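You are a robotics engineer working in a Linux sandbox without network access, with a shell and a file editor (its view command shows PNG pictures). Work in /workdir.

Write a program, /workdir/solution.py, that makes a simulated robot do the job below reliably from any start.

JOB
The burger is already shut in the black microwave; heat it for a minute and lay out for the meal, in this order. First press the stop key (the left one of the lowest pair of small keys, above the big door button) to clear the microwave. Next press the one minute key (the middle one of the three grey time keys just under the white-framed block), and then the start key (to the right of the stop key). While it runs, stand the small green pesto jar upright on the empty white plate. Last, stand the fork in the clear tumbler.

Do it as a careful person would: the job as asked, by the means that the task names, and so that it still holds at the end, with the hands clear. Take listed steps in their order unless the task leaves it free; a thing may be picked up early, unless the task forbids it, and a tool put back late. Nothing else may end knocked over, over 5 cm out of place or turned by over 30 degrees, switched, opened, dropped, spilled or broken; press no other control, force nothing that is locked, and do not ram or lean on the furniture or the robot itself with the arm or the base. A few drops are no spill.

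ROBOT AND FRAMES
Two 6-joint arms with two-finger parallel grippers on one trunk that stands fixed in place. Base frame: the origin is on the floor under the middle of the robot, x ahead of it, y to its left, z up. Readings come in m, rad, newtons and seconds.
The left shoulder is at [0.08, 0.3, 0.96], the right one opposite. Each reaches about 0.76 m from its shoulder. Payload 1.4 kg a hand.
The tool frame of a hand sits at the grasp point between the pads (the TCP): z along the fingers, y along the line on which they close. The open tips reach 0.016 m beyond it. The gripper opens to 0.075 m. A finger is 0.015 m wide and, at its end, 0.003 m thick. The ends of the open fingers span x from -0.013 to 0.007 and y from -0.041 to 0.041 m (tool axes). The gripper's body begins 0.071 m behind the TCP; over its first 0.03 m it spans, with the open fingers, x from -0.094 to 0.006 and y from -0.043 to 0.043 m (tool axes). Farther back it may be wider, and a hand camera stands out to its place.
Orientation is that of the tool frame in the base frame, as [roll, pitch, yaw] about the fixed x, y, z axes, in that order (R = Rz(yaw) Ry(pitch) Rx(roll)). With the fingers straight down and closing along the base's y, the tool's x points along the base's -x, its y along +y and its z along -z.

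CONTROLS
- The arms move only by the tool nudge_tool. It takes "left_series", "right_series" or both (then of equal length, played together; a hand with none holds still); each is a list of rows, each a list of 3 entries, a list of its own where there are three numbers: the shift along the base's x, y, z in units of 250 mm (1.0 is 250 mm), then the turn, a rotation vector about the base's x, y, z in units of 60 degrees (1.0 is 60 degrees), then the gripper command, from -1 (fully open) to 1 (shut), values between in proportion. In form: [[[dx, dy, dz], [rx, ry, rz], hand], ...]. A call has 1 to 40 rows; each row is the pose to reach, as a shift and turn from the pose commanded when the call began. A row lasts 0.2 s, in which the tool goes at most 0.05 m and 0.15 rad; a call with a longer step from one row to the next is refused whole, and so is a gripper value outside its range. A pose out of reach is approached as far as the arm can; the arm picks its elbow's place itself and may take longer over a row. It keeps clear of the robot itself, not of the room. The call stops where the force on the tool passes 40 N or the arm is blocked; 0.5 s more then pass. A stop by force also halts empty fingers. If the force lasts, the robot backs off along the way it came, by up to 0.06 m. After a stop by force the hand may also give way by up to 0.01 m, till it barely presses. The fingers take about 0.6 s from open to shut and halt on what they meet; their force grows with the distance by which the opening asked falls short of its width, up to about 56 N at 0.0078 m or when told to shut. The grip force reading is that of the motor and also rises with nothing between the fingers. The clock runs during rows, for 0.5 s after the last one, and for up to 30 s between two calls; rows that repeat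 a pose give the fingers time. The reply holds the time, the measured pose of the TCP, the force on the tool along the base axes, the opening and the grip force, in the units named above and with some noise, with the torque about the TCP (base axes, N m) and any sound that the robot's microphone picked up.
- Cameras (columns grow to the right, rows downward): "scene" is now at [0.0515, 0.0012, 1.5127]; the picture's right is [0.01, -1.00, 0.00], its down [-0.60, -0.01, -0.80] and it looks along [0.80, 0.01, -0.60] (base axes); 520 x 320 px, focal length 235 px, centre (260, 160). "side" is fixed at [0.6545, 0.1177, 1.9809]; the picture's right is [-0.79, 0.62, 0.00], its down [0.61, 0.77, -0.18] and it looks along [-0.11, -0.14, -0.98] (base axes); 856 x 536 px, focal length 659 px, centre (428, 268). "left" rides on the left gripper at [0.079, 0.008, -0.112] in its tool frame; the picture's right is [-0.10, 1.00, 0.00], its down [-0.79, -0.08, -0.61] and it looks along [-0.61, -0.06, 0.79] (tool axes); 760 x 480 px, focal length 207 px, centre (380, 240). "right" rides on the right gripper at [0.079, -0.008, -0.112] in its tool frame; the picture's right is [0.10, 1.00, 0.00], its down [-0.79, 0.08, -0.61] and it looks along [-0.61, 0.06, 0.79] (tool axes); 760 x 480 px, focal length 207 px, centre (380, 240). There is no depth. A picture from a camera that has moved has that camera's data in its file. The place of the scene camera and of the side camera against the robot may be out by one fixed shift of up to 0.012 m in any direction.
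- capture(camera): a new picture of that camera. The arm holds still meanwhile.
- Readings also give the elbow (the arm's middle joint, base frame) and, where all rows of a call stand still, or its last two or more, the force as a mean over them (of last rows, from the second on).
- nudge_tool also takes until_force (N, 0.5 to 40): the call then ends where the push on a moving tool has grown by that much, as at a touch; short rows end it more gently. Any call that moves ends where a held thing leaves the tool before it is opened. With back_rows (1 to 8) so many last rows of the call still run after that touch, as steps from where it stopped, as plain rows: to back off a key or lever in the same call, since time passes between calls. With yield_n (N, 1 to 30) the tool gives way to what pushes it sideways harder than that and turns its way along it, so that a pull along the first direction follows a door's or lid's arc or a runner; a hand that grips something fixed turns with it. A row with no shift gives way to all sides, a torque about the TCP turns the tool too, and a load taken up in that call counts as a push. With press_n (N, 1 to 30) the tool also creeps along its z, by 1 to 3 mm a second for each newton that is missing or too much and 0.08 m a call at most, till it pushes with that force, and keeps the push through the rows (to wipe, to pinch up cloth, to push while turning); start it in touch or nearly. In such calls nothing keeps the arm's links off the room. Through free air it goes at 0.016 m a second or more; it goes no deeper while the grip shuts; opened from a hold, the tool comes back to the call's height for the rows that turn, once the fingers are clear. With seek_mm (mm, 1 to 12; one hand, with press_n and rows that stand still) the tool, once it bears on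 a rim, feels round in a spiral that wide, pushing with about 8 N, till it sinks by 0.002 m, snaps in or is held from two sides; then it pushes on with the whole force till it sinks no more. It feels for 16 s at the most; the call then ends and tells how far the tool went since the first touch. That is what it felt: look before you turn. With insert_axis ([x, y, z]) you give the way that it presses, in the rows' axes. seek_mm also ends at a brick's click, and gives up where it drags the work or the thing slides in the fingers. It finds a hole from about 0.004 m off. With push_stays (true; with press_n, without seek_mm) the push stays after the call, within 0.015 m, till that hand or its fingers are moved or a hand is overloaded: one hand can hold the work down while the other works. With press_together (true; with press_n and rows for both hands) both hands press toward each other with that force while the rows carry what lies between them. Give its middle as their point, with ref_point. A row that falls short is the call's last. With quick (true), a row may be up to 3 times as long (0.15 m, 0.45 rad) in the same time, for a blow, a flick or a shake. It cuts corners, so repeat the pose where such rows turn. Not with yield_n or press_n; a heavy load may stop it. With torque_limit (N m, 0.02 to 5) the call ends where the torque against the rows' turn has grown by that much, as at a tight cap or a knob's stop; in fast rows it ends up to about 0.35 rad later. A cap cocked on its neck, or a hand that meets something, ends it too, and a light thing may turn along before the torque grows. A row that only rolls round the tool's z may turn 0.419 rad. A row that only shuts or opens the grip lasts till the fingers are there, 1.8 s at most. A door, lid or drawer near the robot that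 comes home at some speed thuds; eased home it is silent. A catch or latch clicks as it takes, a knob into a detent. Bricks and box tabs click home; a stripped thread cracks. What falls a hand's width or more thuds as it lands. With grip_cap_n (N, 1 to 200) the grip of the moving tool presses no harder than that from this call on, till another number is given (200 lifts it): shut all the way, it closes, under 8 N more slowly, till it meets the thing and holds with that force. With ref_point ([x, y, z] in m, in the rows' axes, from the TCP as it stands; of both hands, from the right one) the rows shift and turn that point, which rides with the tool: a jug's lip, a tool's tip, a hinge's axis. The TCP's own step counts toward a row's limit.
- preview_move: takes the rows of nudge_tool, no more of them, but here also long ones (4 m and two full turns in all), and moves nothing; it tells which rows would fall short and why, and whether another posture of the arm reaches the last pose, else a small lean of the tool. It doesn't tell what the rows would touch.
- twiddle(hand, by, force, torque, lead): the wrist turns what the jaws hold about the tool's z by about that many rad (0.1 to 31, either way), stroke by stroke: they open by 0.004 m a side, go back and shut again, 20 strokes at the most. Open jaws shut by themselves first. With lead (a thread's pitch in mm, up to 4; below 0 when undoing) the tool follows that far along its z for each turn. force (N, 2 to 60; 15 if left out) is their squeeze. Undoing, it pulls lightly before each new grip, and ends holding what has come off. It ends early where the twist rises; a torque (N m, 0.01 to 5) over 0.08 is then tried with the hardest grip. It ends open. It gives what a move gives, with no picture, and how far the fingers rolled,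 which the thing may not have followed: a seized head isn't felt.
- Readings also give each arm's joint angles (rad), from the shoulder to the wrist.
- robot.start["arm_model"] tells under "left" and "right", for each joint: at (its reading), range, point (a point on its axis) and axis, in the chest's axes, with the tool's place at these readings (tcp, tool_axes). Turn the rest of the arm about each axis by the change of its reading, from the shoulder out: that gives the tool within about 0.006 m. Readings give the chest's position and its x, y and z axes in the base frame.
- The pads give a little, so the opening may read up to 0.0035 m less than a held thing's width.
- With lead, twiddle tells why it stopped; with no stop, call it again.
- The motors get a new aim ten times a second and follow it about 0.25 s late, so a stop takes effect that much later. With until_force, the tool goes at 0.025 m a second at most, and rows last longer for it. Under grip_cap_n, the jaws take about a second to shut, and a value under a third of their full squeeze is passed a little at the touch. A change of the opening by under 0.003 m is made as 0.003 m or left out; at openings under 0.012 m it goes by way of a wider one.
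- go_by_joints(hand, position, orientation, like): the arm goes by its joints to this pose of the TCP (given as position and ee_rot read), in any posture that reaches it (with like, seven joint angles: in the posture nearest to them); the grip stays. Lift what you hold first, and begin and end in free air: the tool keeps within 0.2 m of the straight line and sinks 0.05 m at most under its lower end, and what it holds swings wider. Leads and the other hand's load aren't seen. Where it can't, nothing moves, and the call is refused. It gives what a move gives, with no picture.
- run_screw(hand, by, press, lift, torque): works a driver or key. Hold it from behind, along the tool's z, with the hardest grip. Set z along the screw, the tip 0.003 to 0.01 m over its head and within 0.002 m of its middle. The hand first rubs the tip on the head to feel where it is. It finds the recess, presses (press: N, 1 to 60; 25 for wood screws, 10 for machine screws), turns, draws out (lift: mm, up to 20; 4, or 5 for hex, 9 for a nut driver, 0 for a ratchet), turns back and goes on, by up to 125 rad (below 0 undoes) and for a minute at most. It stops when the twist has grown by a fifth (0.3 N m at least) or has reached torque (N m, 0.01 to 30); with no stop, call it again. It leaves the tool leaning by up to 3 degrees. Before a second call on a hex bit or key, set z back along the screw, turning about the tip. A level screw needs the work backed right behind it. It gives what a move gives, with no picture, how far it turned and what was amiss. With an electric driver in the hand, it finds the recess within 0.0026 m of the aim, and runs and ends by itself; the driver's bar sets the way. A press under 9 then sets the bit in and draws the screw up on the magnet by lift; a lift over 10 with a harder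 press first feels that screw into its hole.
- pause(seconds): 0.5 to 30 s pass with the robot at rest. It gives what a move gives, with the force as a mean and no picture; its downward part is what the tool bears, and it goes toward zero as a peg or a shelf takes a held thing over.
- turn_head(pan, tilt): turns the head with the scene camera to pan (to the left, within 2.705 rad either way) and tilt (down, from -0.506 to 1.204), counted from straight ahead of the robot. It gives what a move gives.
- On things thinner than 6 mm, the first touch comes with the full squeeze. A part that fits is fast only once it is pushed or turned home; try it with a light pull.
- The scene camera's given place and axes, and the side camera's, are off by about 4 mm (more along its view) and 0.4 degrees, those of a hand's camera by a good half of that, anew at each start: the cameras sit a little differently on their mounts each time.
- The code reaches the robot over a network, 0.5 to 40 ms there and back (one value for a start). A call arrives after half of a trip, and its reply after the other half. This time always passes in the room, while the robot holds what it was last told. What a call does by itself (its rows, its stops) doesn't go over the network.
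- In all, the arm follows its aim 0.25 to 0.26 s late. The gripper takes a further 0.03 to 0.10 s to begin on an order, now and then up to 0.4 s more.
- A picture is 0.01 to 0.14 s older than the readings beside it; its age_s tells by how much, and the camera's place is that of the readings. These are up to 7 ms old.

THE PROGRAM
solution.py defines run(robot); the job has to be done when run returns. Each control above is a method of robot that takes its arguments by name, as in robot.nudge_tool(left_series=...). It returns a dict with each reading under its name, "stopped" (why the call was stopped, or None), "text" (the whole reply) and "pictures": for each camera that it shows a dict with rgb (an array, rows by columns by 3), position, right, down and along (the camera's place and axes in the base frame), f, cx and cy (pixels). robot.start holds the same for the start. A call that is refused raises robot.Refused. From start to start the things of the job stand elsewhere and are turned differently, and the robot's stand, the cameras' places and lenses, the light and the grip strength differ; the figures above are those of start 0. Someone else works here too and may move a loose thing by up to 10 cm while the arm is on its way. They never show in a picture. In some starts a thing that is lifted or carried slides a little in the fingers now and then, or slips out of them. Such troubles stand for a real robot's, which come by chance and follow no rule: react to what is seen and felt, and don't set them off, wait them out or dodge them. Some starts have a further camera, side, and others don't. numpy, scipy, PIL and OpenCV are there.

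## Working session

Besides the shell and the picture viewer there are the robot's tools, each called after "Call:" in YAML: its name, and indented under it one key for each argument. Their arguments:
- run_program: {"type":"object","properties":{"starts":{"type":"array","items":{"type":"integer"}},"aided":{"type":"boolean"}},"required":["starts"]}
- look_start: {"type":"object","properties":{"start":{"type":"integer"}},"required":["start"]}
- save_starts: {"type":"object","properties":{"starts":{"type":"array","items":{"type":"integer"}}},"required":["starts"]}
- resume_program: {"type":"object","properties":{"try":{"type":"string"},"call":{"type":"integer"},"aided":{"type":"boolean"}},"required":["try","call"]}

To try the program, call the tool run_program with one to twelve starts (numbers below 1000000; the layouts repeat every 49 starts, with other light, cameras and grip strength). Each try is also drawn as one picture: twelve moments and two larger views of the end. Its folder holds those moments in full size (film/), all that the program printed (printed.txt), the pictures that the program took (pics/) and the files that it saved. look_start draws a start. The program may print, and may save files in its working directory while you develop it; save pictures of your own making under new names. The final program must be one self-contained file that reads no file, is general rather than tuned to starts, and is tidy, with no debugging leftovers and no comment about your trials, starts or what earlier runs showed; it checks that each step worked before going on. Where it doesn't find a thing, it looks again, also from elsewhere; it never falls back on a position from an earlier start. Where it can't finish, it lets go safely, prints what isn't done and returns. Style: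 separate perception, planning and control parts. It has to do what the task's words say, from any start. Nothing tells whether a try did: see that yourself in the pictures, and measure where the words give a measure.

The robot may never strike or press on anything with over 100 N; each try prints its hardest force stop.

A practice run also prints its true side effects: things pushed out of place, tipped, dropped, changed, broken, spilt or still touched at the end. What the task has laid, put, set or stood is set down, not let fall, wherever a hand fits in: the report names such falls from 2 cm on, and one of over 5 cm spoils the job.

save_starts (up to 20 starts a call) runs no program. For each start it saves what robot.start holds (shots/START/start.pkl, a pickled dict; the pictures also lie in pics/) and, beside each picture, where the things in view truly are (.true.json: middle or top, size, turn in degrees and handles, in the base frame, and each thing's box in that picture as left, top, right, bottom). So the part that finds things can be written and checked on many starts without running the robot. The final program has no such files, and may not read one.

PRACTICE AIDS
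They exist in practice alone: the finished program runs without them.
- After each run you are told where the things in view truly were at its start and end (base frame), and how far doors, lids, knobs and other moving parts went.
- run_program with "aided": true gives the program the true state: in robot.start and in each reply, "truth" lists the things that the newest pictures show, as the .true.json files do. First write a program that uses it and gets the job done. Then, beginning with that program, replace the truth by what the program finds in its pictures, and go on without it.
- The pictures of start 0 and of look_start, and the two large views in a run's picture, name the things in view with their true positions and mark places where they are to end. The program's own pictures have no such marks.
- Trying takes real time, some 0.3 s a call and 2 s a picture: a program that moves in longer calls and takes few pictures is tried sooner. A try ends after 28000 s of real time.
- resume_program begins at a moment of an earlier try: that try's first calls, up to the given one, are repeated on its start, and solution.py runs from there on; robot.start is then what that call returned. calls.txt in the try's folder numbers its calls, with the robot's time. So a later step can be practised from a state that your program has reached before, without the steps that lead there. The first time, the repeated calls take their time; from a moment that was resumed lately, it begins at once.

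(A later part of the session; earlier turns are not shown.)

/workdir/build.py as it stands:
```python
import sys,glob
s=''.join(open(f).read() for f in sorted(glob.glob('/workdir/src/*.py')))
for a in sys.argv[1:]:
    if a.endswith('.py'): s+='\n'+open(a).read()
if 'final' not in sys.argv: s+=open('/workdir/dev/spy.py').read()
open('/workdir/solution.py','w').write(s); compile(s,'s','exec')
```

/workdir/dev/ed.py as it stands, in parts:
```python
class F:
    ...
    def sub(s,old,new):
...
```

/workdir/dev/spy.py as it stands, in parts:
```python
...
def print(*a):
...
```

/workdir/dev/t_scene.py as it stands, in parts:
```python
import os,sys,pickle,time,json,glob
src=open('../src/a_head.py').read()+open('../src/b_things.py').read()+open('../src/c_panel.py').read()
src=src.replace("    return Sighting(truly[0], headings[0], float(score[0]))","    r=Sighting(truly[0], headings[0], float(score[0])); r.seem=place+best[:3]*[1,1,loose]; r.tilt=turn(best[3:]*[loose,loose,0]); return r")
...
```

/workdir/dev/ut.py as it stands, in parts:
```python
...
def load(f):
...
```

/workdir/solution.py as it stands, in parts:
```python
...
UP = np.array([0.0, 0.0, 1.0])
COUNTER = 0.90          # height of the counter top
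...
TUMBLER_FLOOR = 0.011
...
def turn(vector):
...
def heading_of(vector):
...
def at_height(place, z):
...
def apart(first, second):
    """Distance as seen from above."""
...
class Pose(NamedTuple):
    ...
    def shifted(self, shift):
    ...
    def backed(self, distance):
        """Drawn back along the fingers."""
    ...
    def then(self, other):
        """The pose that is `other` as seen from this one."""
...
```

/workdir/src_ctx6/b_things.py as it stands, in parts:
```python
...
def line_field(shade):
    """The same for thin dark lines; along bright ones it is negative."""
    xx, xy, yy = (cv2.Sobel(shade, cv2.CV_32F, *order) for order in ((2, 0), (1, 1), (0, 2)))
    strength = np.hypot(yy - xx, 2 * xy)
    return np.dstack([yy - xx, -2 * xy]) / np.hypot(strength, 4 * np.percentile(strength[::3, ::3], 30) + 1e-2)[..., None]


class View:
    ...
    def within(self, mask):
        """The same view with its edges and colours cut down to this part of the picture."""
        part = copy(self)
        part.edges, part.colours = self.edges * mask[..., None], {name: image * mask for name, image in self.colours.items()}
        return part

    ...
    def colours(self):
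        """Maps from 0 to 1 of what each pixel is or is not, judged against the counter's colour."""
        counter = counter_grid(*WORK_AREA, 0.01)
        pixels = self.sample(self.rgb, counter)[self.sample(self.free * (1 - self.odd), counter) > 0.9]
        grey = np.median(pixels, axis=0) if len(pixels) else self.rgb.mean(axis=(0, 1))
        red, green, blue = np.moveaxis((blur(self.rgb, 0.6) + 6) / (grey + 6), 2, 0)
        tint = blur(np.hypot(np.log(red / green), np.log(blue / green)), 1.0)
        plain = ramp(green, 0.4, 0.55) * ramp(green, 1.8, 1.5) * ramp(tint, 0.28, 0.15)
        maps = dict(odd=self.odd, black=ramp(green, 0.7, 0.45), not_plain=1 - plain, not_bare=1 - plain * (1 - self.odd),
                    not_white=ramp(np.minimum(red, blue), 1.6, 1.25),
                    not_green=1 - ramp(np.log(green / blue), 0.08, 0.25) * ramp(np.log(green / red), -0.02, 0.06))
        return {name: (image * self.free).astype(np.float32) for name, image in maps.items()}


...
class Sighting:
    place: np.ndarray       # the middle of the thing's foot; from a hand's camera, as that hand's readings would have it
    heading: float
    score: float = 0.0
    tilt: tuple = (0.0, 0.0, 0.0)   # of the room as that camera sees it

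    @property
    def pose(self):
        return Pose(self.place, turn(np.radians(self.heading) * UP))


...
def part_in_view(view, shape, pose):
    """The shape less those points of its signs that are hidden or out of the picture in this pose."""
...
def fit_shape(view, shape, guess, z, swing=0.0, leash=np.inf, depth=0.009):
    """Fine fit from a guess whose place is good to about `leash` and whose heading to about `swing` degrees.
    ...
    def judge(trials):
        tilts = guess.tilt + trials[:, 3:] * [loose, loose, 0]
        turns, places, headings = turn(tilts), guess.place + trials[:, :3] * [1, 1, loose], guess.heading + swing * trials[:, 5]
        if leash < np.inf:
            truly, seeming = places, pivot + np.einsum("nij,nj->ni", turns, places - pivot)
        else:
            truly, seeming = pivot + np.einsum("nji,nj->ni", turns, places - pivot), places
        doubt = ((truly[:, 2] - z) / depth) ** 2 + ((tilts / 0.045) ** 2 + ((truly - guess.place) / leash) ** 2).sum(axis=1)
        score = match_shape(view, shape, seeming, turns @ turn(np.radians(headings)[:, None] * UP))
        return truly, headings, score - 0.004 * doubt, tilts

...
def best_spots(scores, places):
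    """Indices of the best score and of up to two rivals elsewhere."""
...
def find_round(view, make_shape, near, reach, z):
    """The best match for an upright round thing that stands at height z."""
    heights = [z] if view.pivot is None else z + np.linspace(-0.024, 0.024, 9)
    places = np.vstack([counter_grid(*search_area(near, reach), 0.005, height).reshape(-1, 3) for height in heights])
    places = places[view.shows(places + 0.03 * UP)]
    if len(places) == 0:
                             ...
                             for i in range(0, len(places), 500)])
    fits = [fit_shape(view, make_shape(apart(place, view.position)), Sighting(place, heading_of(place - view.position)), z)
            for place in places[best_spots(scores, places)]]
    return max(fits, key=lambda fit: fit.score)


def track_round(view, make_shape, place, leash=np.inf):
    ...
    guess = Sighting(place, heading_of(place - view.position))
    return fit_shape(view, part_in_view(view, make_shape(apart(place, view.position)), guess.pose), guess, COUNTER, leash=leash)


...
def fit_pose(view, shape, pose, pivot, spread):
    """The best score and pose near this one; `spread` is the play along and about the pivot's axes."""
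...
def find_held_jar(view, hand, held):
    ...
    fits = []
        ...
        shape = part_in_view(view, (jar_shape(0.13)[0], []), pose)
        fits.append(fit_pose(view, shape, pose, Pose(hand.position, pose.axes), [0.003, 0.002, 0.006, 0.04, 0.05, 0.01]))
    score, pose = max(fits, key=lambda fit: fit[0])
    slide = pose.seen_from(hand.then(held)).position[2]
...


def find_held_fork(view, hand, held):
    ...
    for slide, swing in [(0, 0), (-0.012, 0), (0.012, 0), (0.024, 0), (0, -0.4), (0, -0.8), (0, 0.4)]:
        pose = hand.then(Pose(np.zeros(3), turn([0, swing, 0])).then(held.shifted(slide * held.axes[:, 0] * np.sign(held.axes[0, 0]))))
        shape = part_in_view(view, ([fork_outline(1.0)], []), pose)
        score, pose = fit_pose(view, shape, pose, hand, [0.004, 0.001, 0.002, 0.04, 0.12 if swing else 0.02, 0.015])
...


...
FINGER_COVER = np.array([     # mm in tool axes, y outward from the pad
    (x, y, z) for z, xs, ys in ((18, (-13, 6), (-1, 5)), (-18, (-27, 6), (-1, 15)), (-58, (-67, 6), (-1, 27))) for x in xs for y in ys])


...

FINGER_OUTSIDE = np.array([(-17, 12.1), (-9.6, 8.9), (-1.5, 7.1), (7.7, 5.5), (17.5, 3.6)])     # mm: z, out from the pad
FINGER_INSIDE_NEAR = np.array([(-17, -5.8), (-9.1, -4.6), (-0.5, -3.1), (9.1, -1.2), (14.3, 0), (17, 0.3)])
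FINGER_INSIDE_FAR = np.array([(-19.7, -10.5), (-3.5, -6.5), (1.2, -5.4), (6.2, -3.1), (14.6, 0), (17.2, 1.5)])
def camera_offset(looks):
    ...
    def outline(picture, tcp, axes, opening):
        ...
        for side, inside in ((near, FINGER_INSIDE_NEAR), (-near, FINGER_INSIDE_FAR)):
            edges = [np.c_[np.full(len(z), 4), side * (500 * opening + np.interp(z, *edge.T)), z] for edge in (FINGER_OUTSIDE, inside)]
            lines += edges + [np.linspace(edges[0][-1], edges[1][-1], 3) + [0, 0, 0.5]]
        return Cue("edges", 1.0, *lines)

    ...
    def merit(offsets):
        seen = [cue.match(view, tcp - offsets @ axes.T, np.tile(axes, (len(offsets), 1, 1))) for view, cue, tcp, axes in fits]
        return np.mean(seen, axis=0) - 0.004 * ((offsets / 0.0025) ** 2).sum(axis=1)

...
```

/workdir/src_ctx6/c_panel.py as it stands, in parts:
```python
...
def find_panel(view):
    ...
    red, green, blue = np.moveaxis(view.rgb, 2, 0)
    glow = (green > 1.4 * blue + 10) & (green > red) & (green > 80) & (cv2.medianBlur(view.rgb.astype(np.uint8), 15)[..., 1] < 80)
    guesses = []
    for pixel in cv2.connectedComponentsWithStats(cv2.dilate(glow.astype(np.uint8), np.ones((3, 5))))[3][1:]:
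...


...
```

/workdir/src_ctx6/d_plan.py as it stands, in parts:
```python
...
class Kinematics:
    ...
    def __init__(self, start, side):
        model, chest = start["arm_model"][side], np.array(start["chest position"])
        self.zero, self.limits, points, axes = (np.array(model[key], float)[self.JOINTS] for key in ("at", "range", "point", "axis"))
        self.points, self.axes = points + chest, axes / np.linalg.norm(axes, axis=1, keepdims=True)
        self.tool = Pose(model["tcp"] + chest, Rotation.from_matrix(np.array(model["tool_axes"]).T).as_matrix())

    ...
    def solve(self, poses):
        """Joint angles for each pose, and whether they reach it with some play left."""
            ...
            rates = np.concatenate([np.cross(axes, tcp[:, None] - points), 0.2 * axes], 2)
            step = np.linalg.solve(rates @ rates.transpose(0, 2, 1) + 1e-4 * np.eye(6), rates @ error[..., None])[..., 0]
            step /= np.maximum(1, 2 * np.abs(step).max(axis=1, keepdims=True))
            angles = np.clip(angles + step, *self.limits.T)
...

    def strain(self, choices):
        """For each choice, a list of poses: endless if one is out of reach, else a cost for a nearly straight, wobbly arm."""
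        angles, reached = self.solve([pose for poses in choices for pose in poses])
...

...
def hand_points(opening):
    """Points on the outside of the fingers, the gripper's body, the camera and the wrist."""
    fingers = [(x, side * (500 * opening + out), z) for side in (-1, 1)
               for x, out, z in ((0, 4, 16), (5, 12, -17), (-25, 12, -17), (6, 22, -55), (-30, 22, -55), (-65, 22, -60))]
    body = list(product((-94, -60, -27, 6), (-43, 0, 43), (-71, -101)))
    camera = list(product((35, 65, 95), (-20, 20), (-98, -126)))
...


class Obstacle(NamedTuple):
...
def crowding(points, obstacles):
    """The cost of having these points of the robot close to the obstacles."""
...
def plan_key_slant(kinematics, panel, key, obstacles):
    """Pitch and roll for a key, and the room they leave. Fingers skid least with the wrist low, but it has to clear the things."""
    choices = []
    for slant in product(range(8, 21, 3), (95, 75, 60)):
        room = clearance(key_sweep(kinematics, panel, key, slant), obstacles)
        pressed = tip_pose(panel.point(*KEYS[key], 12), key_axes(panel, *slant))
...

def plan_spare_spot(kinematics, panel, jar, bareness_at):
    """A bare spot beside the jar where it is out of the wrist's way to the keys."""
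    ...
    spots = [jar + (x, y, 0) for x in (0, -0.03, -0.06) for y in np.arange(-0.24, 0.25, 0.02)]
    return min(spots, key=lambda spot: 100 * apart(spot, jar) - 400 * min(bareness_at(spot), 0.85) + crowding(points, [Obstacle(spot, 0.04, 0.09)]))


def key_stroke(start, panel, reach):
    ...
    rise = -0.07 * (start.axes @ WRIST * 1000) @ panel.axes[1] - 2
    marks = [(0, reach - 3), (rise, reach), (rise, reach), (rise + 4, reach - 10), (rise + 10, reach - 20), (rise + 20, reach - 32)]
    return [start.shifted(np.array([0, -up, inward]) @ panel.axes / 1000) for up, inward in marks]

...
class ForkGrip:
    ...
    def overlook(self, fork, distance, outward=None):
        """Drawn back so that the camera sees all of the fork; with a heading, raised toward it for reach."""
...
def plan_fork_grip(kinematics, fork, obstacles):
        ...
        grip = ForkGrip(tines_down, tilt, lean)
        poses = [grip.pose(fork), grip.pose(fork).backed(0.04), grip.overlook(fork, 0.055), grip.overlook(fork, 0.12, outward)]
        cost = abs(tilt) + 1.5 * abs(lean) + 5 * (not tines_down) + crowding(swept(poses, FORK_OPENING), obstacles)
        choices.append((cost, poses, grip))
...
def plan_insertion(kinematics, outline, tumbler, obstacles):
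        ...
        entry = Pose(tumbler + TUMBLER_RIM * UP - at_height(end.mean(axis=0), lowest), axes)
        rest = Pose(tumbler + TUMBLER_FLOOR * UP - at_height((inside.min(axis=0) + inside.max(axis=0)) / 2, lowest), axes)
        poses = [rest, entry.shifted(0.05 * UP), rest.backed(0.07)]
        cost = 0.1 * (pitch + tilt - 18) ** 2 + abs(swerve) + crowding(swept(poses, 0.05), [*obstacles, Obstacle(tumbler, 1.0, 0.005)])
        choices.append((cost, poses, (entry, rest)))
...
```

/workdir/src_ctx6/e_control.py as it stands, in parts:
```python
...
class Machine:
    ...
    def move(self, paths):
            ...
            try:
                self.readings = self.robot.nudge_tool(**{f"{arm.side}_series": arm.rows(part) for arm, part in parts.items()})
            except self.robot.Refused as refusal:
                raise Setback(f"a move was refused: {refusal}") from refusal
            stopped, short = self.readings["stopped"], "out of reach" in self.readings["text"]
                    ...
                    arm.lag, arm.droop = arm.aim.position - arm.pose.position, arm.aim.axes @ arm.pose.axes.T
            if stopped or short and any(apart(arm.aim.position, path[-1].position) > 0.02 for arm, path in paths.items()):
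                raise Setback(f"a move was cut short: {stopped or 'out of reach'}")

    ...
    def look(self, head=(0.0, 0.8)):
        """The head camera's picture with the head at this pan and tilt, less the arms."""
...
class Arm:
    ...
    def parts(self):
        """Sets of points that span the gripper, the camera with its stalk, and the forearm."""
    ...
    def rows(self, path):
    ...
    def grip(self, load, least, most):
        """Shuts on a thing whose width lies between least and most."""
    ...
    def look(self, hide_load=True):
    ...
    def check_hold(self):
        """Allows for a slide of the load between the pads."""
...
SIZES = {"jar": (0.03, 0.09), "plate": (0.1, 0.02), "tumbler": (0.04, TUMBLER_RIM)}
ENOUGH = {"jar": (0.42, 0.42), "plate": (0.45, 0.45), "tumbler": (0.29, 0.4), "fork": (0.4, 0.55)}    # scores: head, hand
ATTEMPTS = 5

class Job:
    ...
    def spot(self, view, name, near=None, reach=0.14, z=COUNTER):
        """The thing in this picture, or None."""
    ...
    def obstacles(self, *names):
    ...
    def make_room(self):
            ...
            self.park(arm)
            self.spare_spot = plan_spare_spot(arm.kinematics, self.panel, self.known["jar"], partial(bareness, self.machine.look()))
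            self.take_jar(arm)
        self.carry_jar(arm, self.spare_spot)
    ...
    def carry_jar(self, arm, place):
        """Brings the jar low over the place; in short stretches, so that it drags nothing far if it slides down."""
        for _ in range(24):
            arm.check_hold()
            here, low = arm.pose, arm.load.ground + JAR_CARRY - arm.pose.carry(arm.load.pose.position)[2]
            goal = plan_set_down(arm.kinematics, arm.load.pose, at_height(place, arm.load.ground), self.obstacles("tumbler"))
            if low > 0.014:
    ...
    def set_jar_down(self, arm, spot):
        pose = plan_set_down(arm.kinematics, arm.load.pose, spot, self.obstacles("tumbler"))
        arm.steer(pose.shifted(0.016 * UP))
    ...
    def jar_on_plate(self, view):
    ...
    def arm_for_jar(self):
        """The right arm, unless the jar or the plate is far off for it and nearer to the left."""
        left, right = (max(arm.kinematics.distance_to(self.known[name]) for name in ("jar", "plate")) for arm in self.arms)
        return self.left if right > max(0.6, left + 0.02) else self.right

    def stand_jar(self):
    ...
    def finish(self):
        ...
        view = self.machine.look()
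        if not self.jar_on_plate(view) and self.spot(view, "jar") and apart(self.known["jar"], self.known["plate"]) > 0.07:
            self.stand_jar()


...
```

```bash
cd /workdir && cp solution.py /tmp/before.py && PYTHONPATH=dev python - <<'EOF'
from ed import F
with F('src/b_things.py') as f:
    f.sub('''    return np.dstack([yy - xx, -2 * xy]) / np.hypot(strength, 4 * np.percentile(strength[::3, ::3], 30) + 1e-2)[..., None]
''','''    grain = 4 * np.percentile(strength[::3, ::3], 30) + 1e-2
    return np.dstack([yy - xx, -2 * xy]) / np.hypot(strength, grain)[..., None]
''')
    f.sub('''        part.edges, part.colours = self.edges * mask[..., None], {name: image * mask for name, image in self.colours.items()}
''','''        part.edges = self.edges * mask[..., None]
        part.colours = {name: image * mask for name, image in self.colours.items()}
''')
    f.sub('''not_plain=1 - plain, not_bare=1 - plain * (1 - self.odd),
                    not_white=''','''not_plain=1 - plain,
                    not_bare=1 - plain * (1 - self.odd), not_white=''')
    f.sub('''# the middle of the thing's foot; from a hand's camera, as that hand's readings would have it''','''# the middle of the thing's foot; seen by a hand, as that hand's readings would have it''')
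    f.sub('''        turns, places, headings = turn(tilts), guess.place + trials[:, :3] * [1, 1, loose], guess.heading + swing * trials[:, 5]
''','''        turns, places = turn(tilts), guess.place + trials[:, :3] * [1, 1, loose]
        headings = guess.heading + swing * trials[:, 5]
''')
    f.sub('''        doubt = ((truly[:, 2] - z) / depth) ** 2 + ((tilts / 0.045) ** 2 + ((truly - guess.place) / leash) ** 2).sum(axis=1)
''','''        doubt = ((tilts / 0.045) ** 2 + ((truly - guess.place) / leash) ** 2).sum(axis=1)
        doubt += ((truly[:, 2] - z) / depth) ** 2
''')
    f.sub('''    fits = [fit_shape(view, make_shape(apart(place, view.position)), Sighting(place, heading_of(place - view.position)), z)
            for place in places[best_spots(scores, places)]]
''','''    guesses = [Sighting(place, heading_of(place - view.position)) for place in places[best_spots(scores, places)]]
    fits = [fit_shape(view, make_shape(apart(guess.place, view.position)), guess, z) for guess in guesses]
''')
    f.sub('''    return fit_shape(view, part_in_view(view, make_shape(apart(place, view.position)), guess.pose), guess, COUNTER, leash=leash)
''','''    shape = part_in_view(view, make_shape(apart(place, view.position)), guess.pose)
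    return fit_shape(view, shape, guess, COUNTER, leash=leash)
''')
    f.sub('''        fits.append(fit_pose(view, shape, pose, Pose(hand.position, pose.axes), [0.003, 0.002, 0.006, 0.04, 0.05, 0.01]))
''','''        pivot = Pose(hand.position, pose.axes)
        fits.append(fit_pose(view, shape, pose, pivot, [0.003, 0.002, 0.006, 0.04, 0.05, 0.01]))
''')
    f.sub('''        pose = hand.then(Pose(np.zeros(3), turn([0, swing, 0])).then(held.shifted(slide * held.axes[:, 0] * np.sign(held.axes[0, 0]))))
''','''        slid = held.shifted(slide * held.axes[:, 0] * np.sign(held.axes[0, 0]))
        pose = hand.then(Pose(np.zeros(3), turn([0, swing, 0])).then(slid))
''')
    f.sub('''(-58, (-67, 6), (-1, 27))) for x in xs for y in ys])''','''(-58, (-67, 6), (-1, 27)))
    for x in xs for y in ys])''')
    f.sub('''FINGER_OUTSIDE = np.array([(-17, 12.1), (-9.6, 8.9), (-1.5, 7.1), (7.7, 5.5), (17.5, 3.6)])     # mm: z, out from the pad
''','''# A finger's outline in mm: z, and how far out from the pad.
FINGER_OUTSIDE = np.array([(-17, 12.1), (-9.6, 8.9), (-1.5, 7.1), (7.7, 5.5), (17.5, 3.6)])
''')
    f.sub('''np.interp(z, *edge.T)), z] for edge in (FINGER_OUTSIDE, inside)]''','''np.interp(z, *edge.T)), z]
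                     for edge in (FINGER_OUTSIDE, inside)]''')
    f.sub('''np.tile(axes, (len(offsets), 1, 1))) for view, cue, tcp, axes in fits]''','''np.tile(axes, (len(offsets), 1, 1)))
                for view, cue, tcp, axes in fits]''')
with F('src/c_panel.py') as f:
    f.sub('''    glow = (green > 1.4 * blue + 10) & (green > red) & (green > 80) & (cv2.medianBlur(view.rgb.astype(np.uint8), 15)[..., 1] < 80)
''','''    in_the_dark = cv2.medianBlur(view.rgb.astype(np.uint8), 15)[..., 1] < 80
    glow = (green > 1.4 * blue + 10) & (green > red) & (green > 80) & in_the_dark
''')
with F('src/d_plan.py') as f:
    f.sub('''[self.JOINTS] for key in ("at", "range", "point", "axis"))''','''[self.JOINTS]
                                                for key in ("at", "range", "point", "axis"))''')
    f.sub('''            step = np.linalg.solve(rates @ rates.transpose(0, 2, 1) + 1e-4 * np.eye(6), rates @ error[..., None])[..., 0]
''','''            damped = rates @ rates.transpose(0, 2, 1) + 1e-4 * np.eye(6)
            step = np.linalg.solve(damped, rates @ error[..., None])[..., 0]
''')
    f.sub('''"""For each choice, a list of poses: endless if one is out of reach, else a cost for a nearly straight, wobbly arm."""''','''"""A cost for each list of poses: endless if one is out of reach, and high for a nearly straight, wobbly arm."""''')
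    f.sub('''    fingers = [(x, side * (500 * opening + out), z) for side in (-1, 1)
               for x, out, z in ((0, 4, 16), (5, 12, -17), (-25, 12, -17), (6, 22, -55), (-30, 22, -55), (-65, 22, -60))]
''','''    finger = ((0, 4, 16), (5, 12, -17), (-25, 12, -17), (6, 22, -55), (-30, 22, -55), (-65, 22, -60))
    fingers = [(x, side * (500 * opening + out), z) for side in (-1, 1) for x, out, z in finger]
''')
    f.sub('''"""Pitch and roll for a key, and the room they leave. Fingers skid least with the wrist low, but it has to clear the things."""''','''"""Pitch and roll for a key, and the room they leave.

    Fingers skid least with the wrist low, but it has to clear the things on the counter.
    """''')
    f.sub('''    return min(spots, key=lambda spot: 100 * apart(spot, jar) - 400 * min(bareness_at(spot), 0.85) + crowding(points, [Obstacle(spot, 0.04, 0.09)]))
''','''    return min(spots, key=lambda spot: (100 * apart(spot, jar) - 400 * min(bareness_at(spot), 0.85)
                                        + crowding(points, [Obstacle(spot, 0.04, 0.09)])))
''')
    f.sub('''(rise, reach), (rise + 4, reach - 10),''','''(rise, reach),
             (rise + 4, reach - 10),''')
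    f.sub('''grip.pose(fork).backed(0.04), grip.overlook(fork, 0.055),''','''grip.pose(fork).backed(0.04),
                 grip.overlook(fork, 0.055),''')
    f.sub('''        rest = Pose(tumbler + TUMBLER_FLOOR * UP - at_height((inside.min(axis=0) + inside.max(axis=0)) / 2, lowest), axes)
''','''        middle = (inside.min(axis=0) + inside.max(axis=0)) / 2
        rest = Pose(tumbler + TUMBLER_FLOOR * UP - at_height(middle, lowest), axes)
''')
    f.sub('''    choices = []
    for pitch, swerve in product(range(-16, 45, 4)''','''    choices, counter = [], Obstacle(tumbler, 1.0, 0.005)
    for pitch, swerve in product(range(-16, 45, 4)''')
    f.sub('''[*obstacles, Obstacle(tumbler, 1.0, 0.005)])''','''[*obstacles, counter])''')
with F('src/e_control.py') as f:
    f.sub('''            try:
                self.readings = self.robot.nudge_tool(**{f"{arm.side}_series": arm.rows(part) for arm, part in parts.items()})
''','''            series = {f"{arm.side}_series": arm.rows(part) for arm, part in parts.items()}
            try:
                self.readings = self.robot.nudge_tool(**series)
''')
    f.sub('''            if stopped or short and any(apart(arm.aim.position, path[-1].position) > 0.02 for arm, path in paths.items()):
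''','''            way_left = max(apart(arm.aim.position, path[-1].position) for arm, path in paths.items())
            if stopped or (short and way_left > 0.02):
''')
    f.sub('''ENOUGH = {"jar": (0.42, 0.42), "plate": (0.45, 0.45), "tumbler": (0.29, 0.4), "fork": (0.4, 0.55)}    # scores: head, hand
''','''# The least score at which a thing counts as seen: by the head's camera, and by a hand's.
ENOUGH = {"jar": (0.42, 0.42), "plate": (0.45, 0.45), "tumbler": (0.29, 0.4), "fork": (0.4, 0.55)}
''')
    f.sub('''            self.spare_spot = plan_spare_spot(arm.kinematics, self.panel, self.known["jar"], partial(bareness, self.machine.look()))
''','''            bareness_at = partial(bareness, self.machine.look())
            self.spare_spot = plan_spare_spot(arm.kinematics, self.panel, self.known["jar"], bareness_at)
''')
    f.sub('''        for _ in range(24):
            arm.check_hold()
''','''        spot = at_height(place, arm.load.ground)
        for _ in range(24):
            arm.check_hold()
''')
    f.sub('''arm.load.pose, at_height(place, arm.load.ground), self.obstacles("tumbler"))''','''arm.load.pose, spot, self.obstacles("tumbler"))''')
    f.sub('''for name in ("jar", "plate")) for arm in self.arms)''','''for name in ("jar", "plate"))
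                       for arm in self.arms)''')
    f.sub('''        if not self.jar_on_plate(view) and self.spot(view, "jar") and apart(self.known["jar"], self.known["plate"]) > 0.07:
            self.stand_jar()
''','''        if self.jar_on_plate(view):
            return
        if self.spot(view, "jar") and apart(self.known["jar"], self.known["plate"]) > 0.07:
            self.stand_jar()
''')
EOF
python build.py final && python dev/lint.py 120 && python - <<'EOF'
import ast,difflib
a=ast.unparse(ast.parse(open('/tmp/before.py').read())).splitlines(); b=ast.unparse(ast.parse(open('/workdir/solution.py').read())).splitlines()
for l in difflib.unified_diff(a,b,n=0,lineterm=''):
    if not l.startswith('@@'): print(l[:170])
EOF
```

```text
unused arg plate_shape distance
1631 lines; >120: 0 >130: 0 >140: 0
['print(f"Setback: {setback}.")', 'print(f"Not done: {\', \'.join(list(steps)[index:])} ({trouble}).")', 'print("Done.")']
--- 
+++ 
-    return np.dstack([yy - xx, -2 * xy]) / np.hypot(strength, 4 * np.percentile(strength[::3, ::3], 30) + 0.01)[..., None]
+    grain = 4 * np.percentile(strength[::3, ::3], 30) + 0.01
+    return np.dstack([yy - xx, -2 * xy]) / np.hypot(strength, grain)[..., None]
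-        part.edges, part.colours = (self.edges * mask[..., None], {name: image * mask for name, image in self.colours.items()})
+        part.edges = self.edges * mask[..., None]
+        part.colours = {name: image * mask for name, image in self.colours.items()}
-        turns, places, headings = (turn(tilts), guess.place + trials[:, :3] * [1, 1, loose], guess.heading + swing * trials[:, 5])
+        turns, places = (turn(tilts), guess.place + trials[:, :3] * [1, 1, loose])
+        headings = guess.heading + swing * trials[:, 5]
-        doubt = ((truly[:, 2] - z) / depth) ** 2 + ((tilts / 0.045) ** 2 + ((truly - guess.place) / leash) ** 2).sum(axis=1)
+        doubt = ((tilts / 0.045) ** 2 + ((truly - guess.place) / leash) ** 2).sum(axis=1)
+        doubt += ((truly[:, 2] - z) / depth) ** 2
-    fits = [fit_shape(view, make_shape(apart(place, view.position)), Sighting(place, heading_of(place - view.position)), z) for place in places[best_spots(scores, places
+    guesses = [Sighting(place, heading_of(place - view.position)) for place in places[best_spots(scores, places)]]
+    fits = [fit_shape(view, make_shape(apart(guess.place, view.position)), guess, z) for guess in guesses]
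-    return fit_shape(view, part_in_view(view, make_shape(apart(place, view.position)), guess.pose), guess, COUNTER, leash=leash)
+    shape = part_in_view(view, make_shape(apart(place, view.position)), guess.pose)
+    return fit_shape(view, shape, guess, COUNTER, leash=leash)
-        fits.append(fit_pose(view, shape, pose, Pose(hand.position, pose.axes), [0.003, 0.002, 0.006, 0.04, 0.05, 0.01]))
+        pivot = Pose(hand.position, pose.axes)
+        fits.append(fit_pose(view, shape, pose, pivot, [0.003, 0.002, 0.006, 0.04, 0.05, 0.01]))
-        pose = hand.then(Pose(np.zeros(3), turn([0, swing, 0])).then(held.shifted(slide * held.axes[:, 0] * np.sign(held.axes[0, 0]))))
+        slid = held.shifted(slide * held.axes[:, 0] * np.sign(held.axes[0, 0]))
+        pose = hand.then(Pose(np.zeros(3), turn([0, swing, 0])).then(slid))
-    glow = (green > 1.4 * blue + 10) & (green > red) & (green > 80) & (cv2.medianBlur(view.rgb.astype(np.uint8), 15)[..., 1] < 80)
+    in_the_dark = cv2.medianBlur(view.rgb.astype(np.uint8), 15)[..., 1] < 80
+    glow = (green > 1.4 * blue + 10) & (green > red) & (green > 80) & in_the_dark
-            step = np.linalg.solve(rates @ rates.transpose(0, 2, 1) + 0.0001 * np.eye(6), rates @ error[..., None])[..., 0]
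+            damped = rates @ rates.transpose(0, 2, 1) + 0.0001 * np.eye(6)
+            step = np.linalg.solve(damped, rates @ error[..., None])[..., 0]
-        """For each choice, a list of poses: endless if one is out of reach, else a cost for a nearly straight, wobbly arm."""
+        """A cost for each list of poses: endless if one is out of reach, and high for a nearly straight, wobbly arm."""
-    fingers = [(x, side * (500 * opening + out), z) for side in (-1, 1) for x, out, z in ((0, 4, 16), (5, 12, -17), (-25, 12, -17), (6, 22, -55), (-30, 22, -55), (-65, 2
+    finger = ((0, 4, 16), (5, 12, -17), (-25, 12, -17), (6, 22, -55), (-30, 22, -55), (-65, 22, -60))
+    fingers = [(x, side * (500 * opening + out), z) for side in (-1, 1) for x, out, z in finger]
-    """Pitch and roll for a key, and the room they leave. Fingers skid least with the wrist low, but it has to clear the things."""
+    """Pitch and roll for a key, and the room they leave.
+
+    Fingers skid least with the wrist low, but it has to clear the things on the counter.
+    """
-    choices = []
+    choices, counter = ([], Obstacle(tumbler, 1.0, 0.005))
-        rest = Pose(tumbler + TUMBLER_FLOOR * UP - at_height((inside.min(axis=0) + inside.max(axis=0)) / 2, lowest), axes)
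+        middle = (inside.min(axis=0) + inside.max(axis=0)) / 2
+        rest = Pose(tumbler + TUMBLER_FLOOR * UP - at_height(middle, lowest), axes)
-        cost = 0.1 * (pitch + tilt - 18) ** 2 + abs(swerve) + crowding(swept(poses, 0.05), [*obstacles, Obstacle(tumbler, 1.0, 0.005)])
+        cost = 0.1 * (pitch + tilt - 18) ** 2 + abs(swerve) + crowding(swept(poses, 0.05), [*obstacles, counter])
+            series = {f'{arm.side}_series': arm.rows(part) for arm, part in parts.items()}
-                self.readings = self.robot.nudge_tool(**{f'{arm.side}_series': arm.rows(part) for arm, part in parts.items()})
+                self.readings = self.robot.nudge_tool(**series)
-            if stopped or (short and any((apart(arm.aim.position, path[-1].position) > 0.02 for arm, path in paths.items()))):
+            way_left = max((apart(arm.aim.position, path[-1].position) for arm, path in paths.items()))
+            if stopped or (short and way_left > 0.02):
-            self.spare_spot = plan_spare_spot(arm.kinematics, self.panel, self.known['jar'], partial(bareness, self.machine.look()))
+            bareness_at = partial(bareness, self.machine.look())
+            self.spare_spot = plan_spare_spot(arm.kinematics, self.panel, self.known['jar'], bareness_at)
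+        spot = at_height(place, arm.load.ground)
-            goal = plan_set_down(arm.kinematics, arm.load.pose, at_height(place, arm.load.ground), self.obstacles('tumbler'))
+            goal = plan_set_down(arm.kinematics, arm.load.pose, spot, self.obstacles('tumbler'))
-        if not self.jar_on_plate(view) and self.spot(view, 'jar') and (apart(self.known['jar'], self.known['plate']) > 0.07):
+        if self.jar_on_plate(view):
+            return
+        if self.spot(view, 'jar') and apart(self.known['jar'], self.known['plate']) > 0.07:
```

```bash
cd /workdir && python build.py
```

```text
(no output)
```

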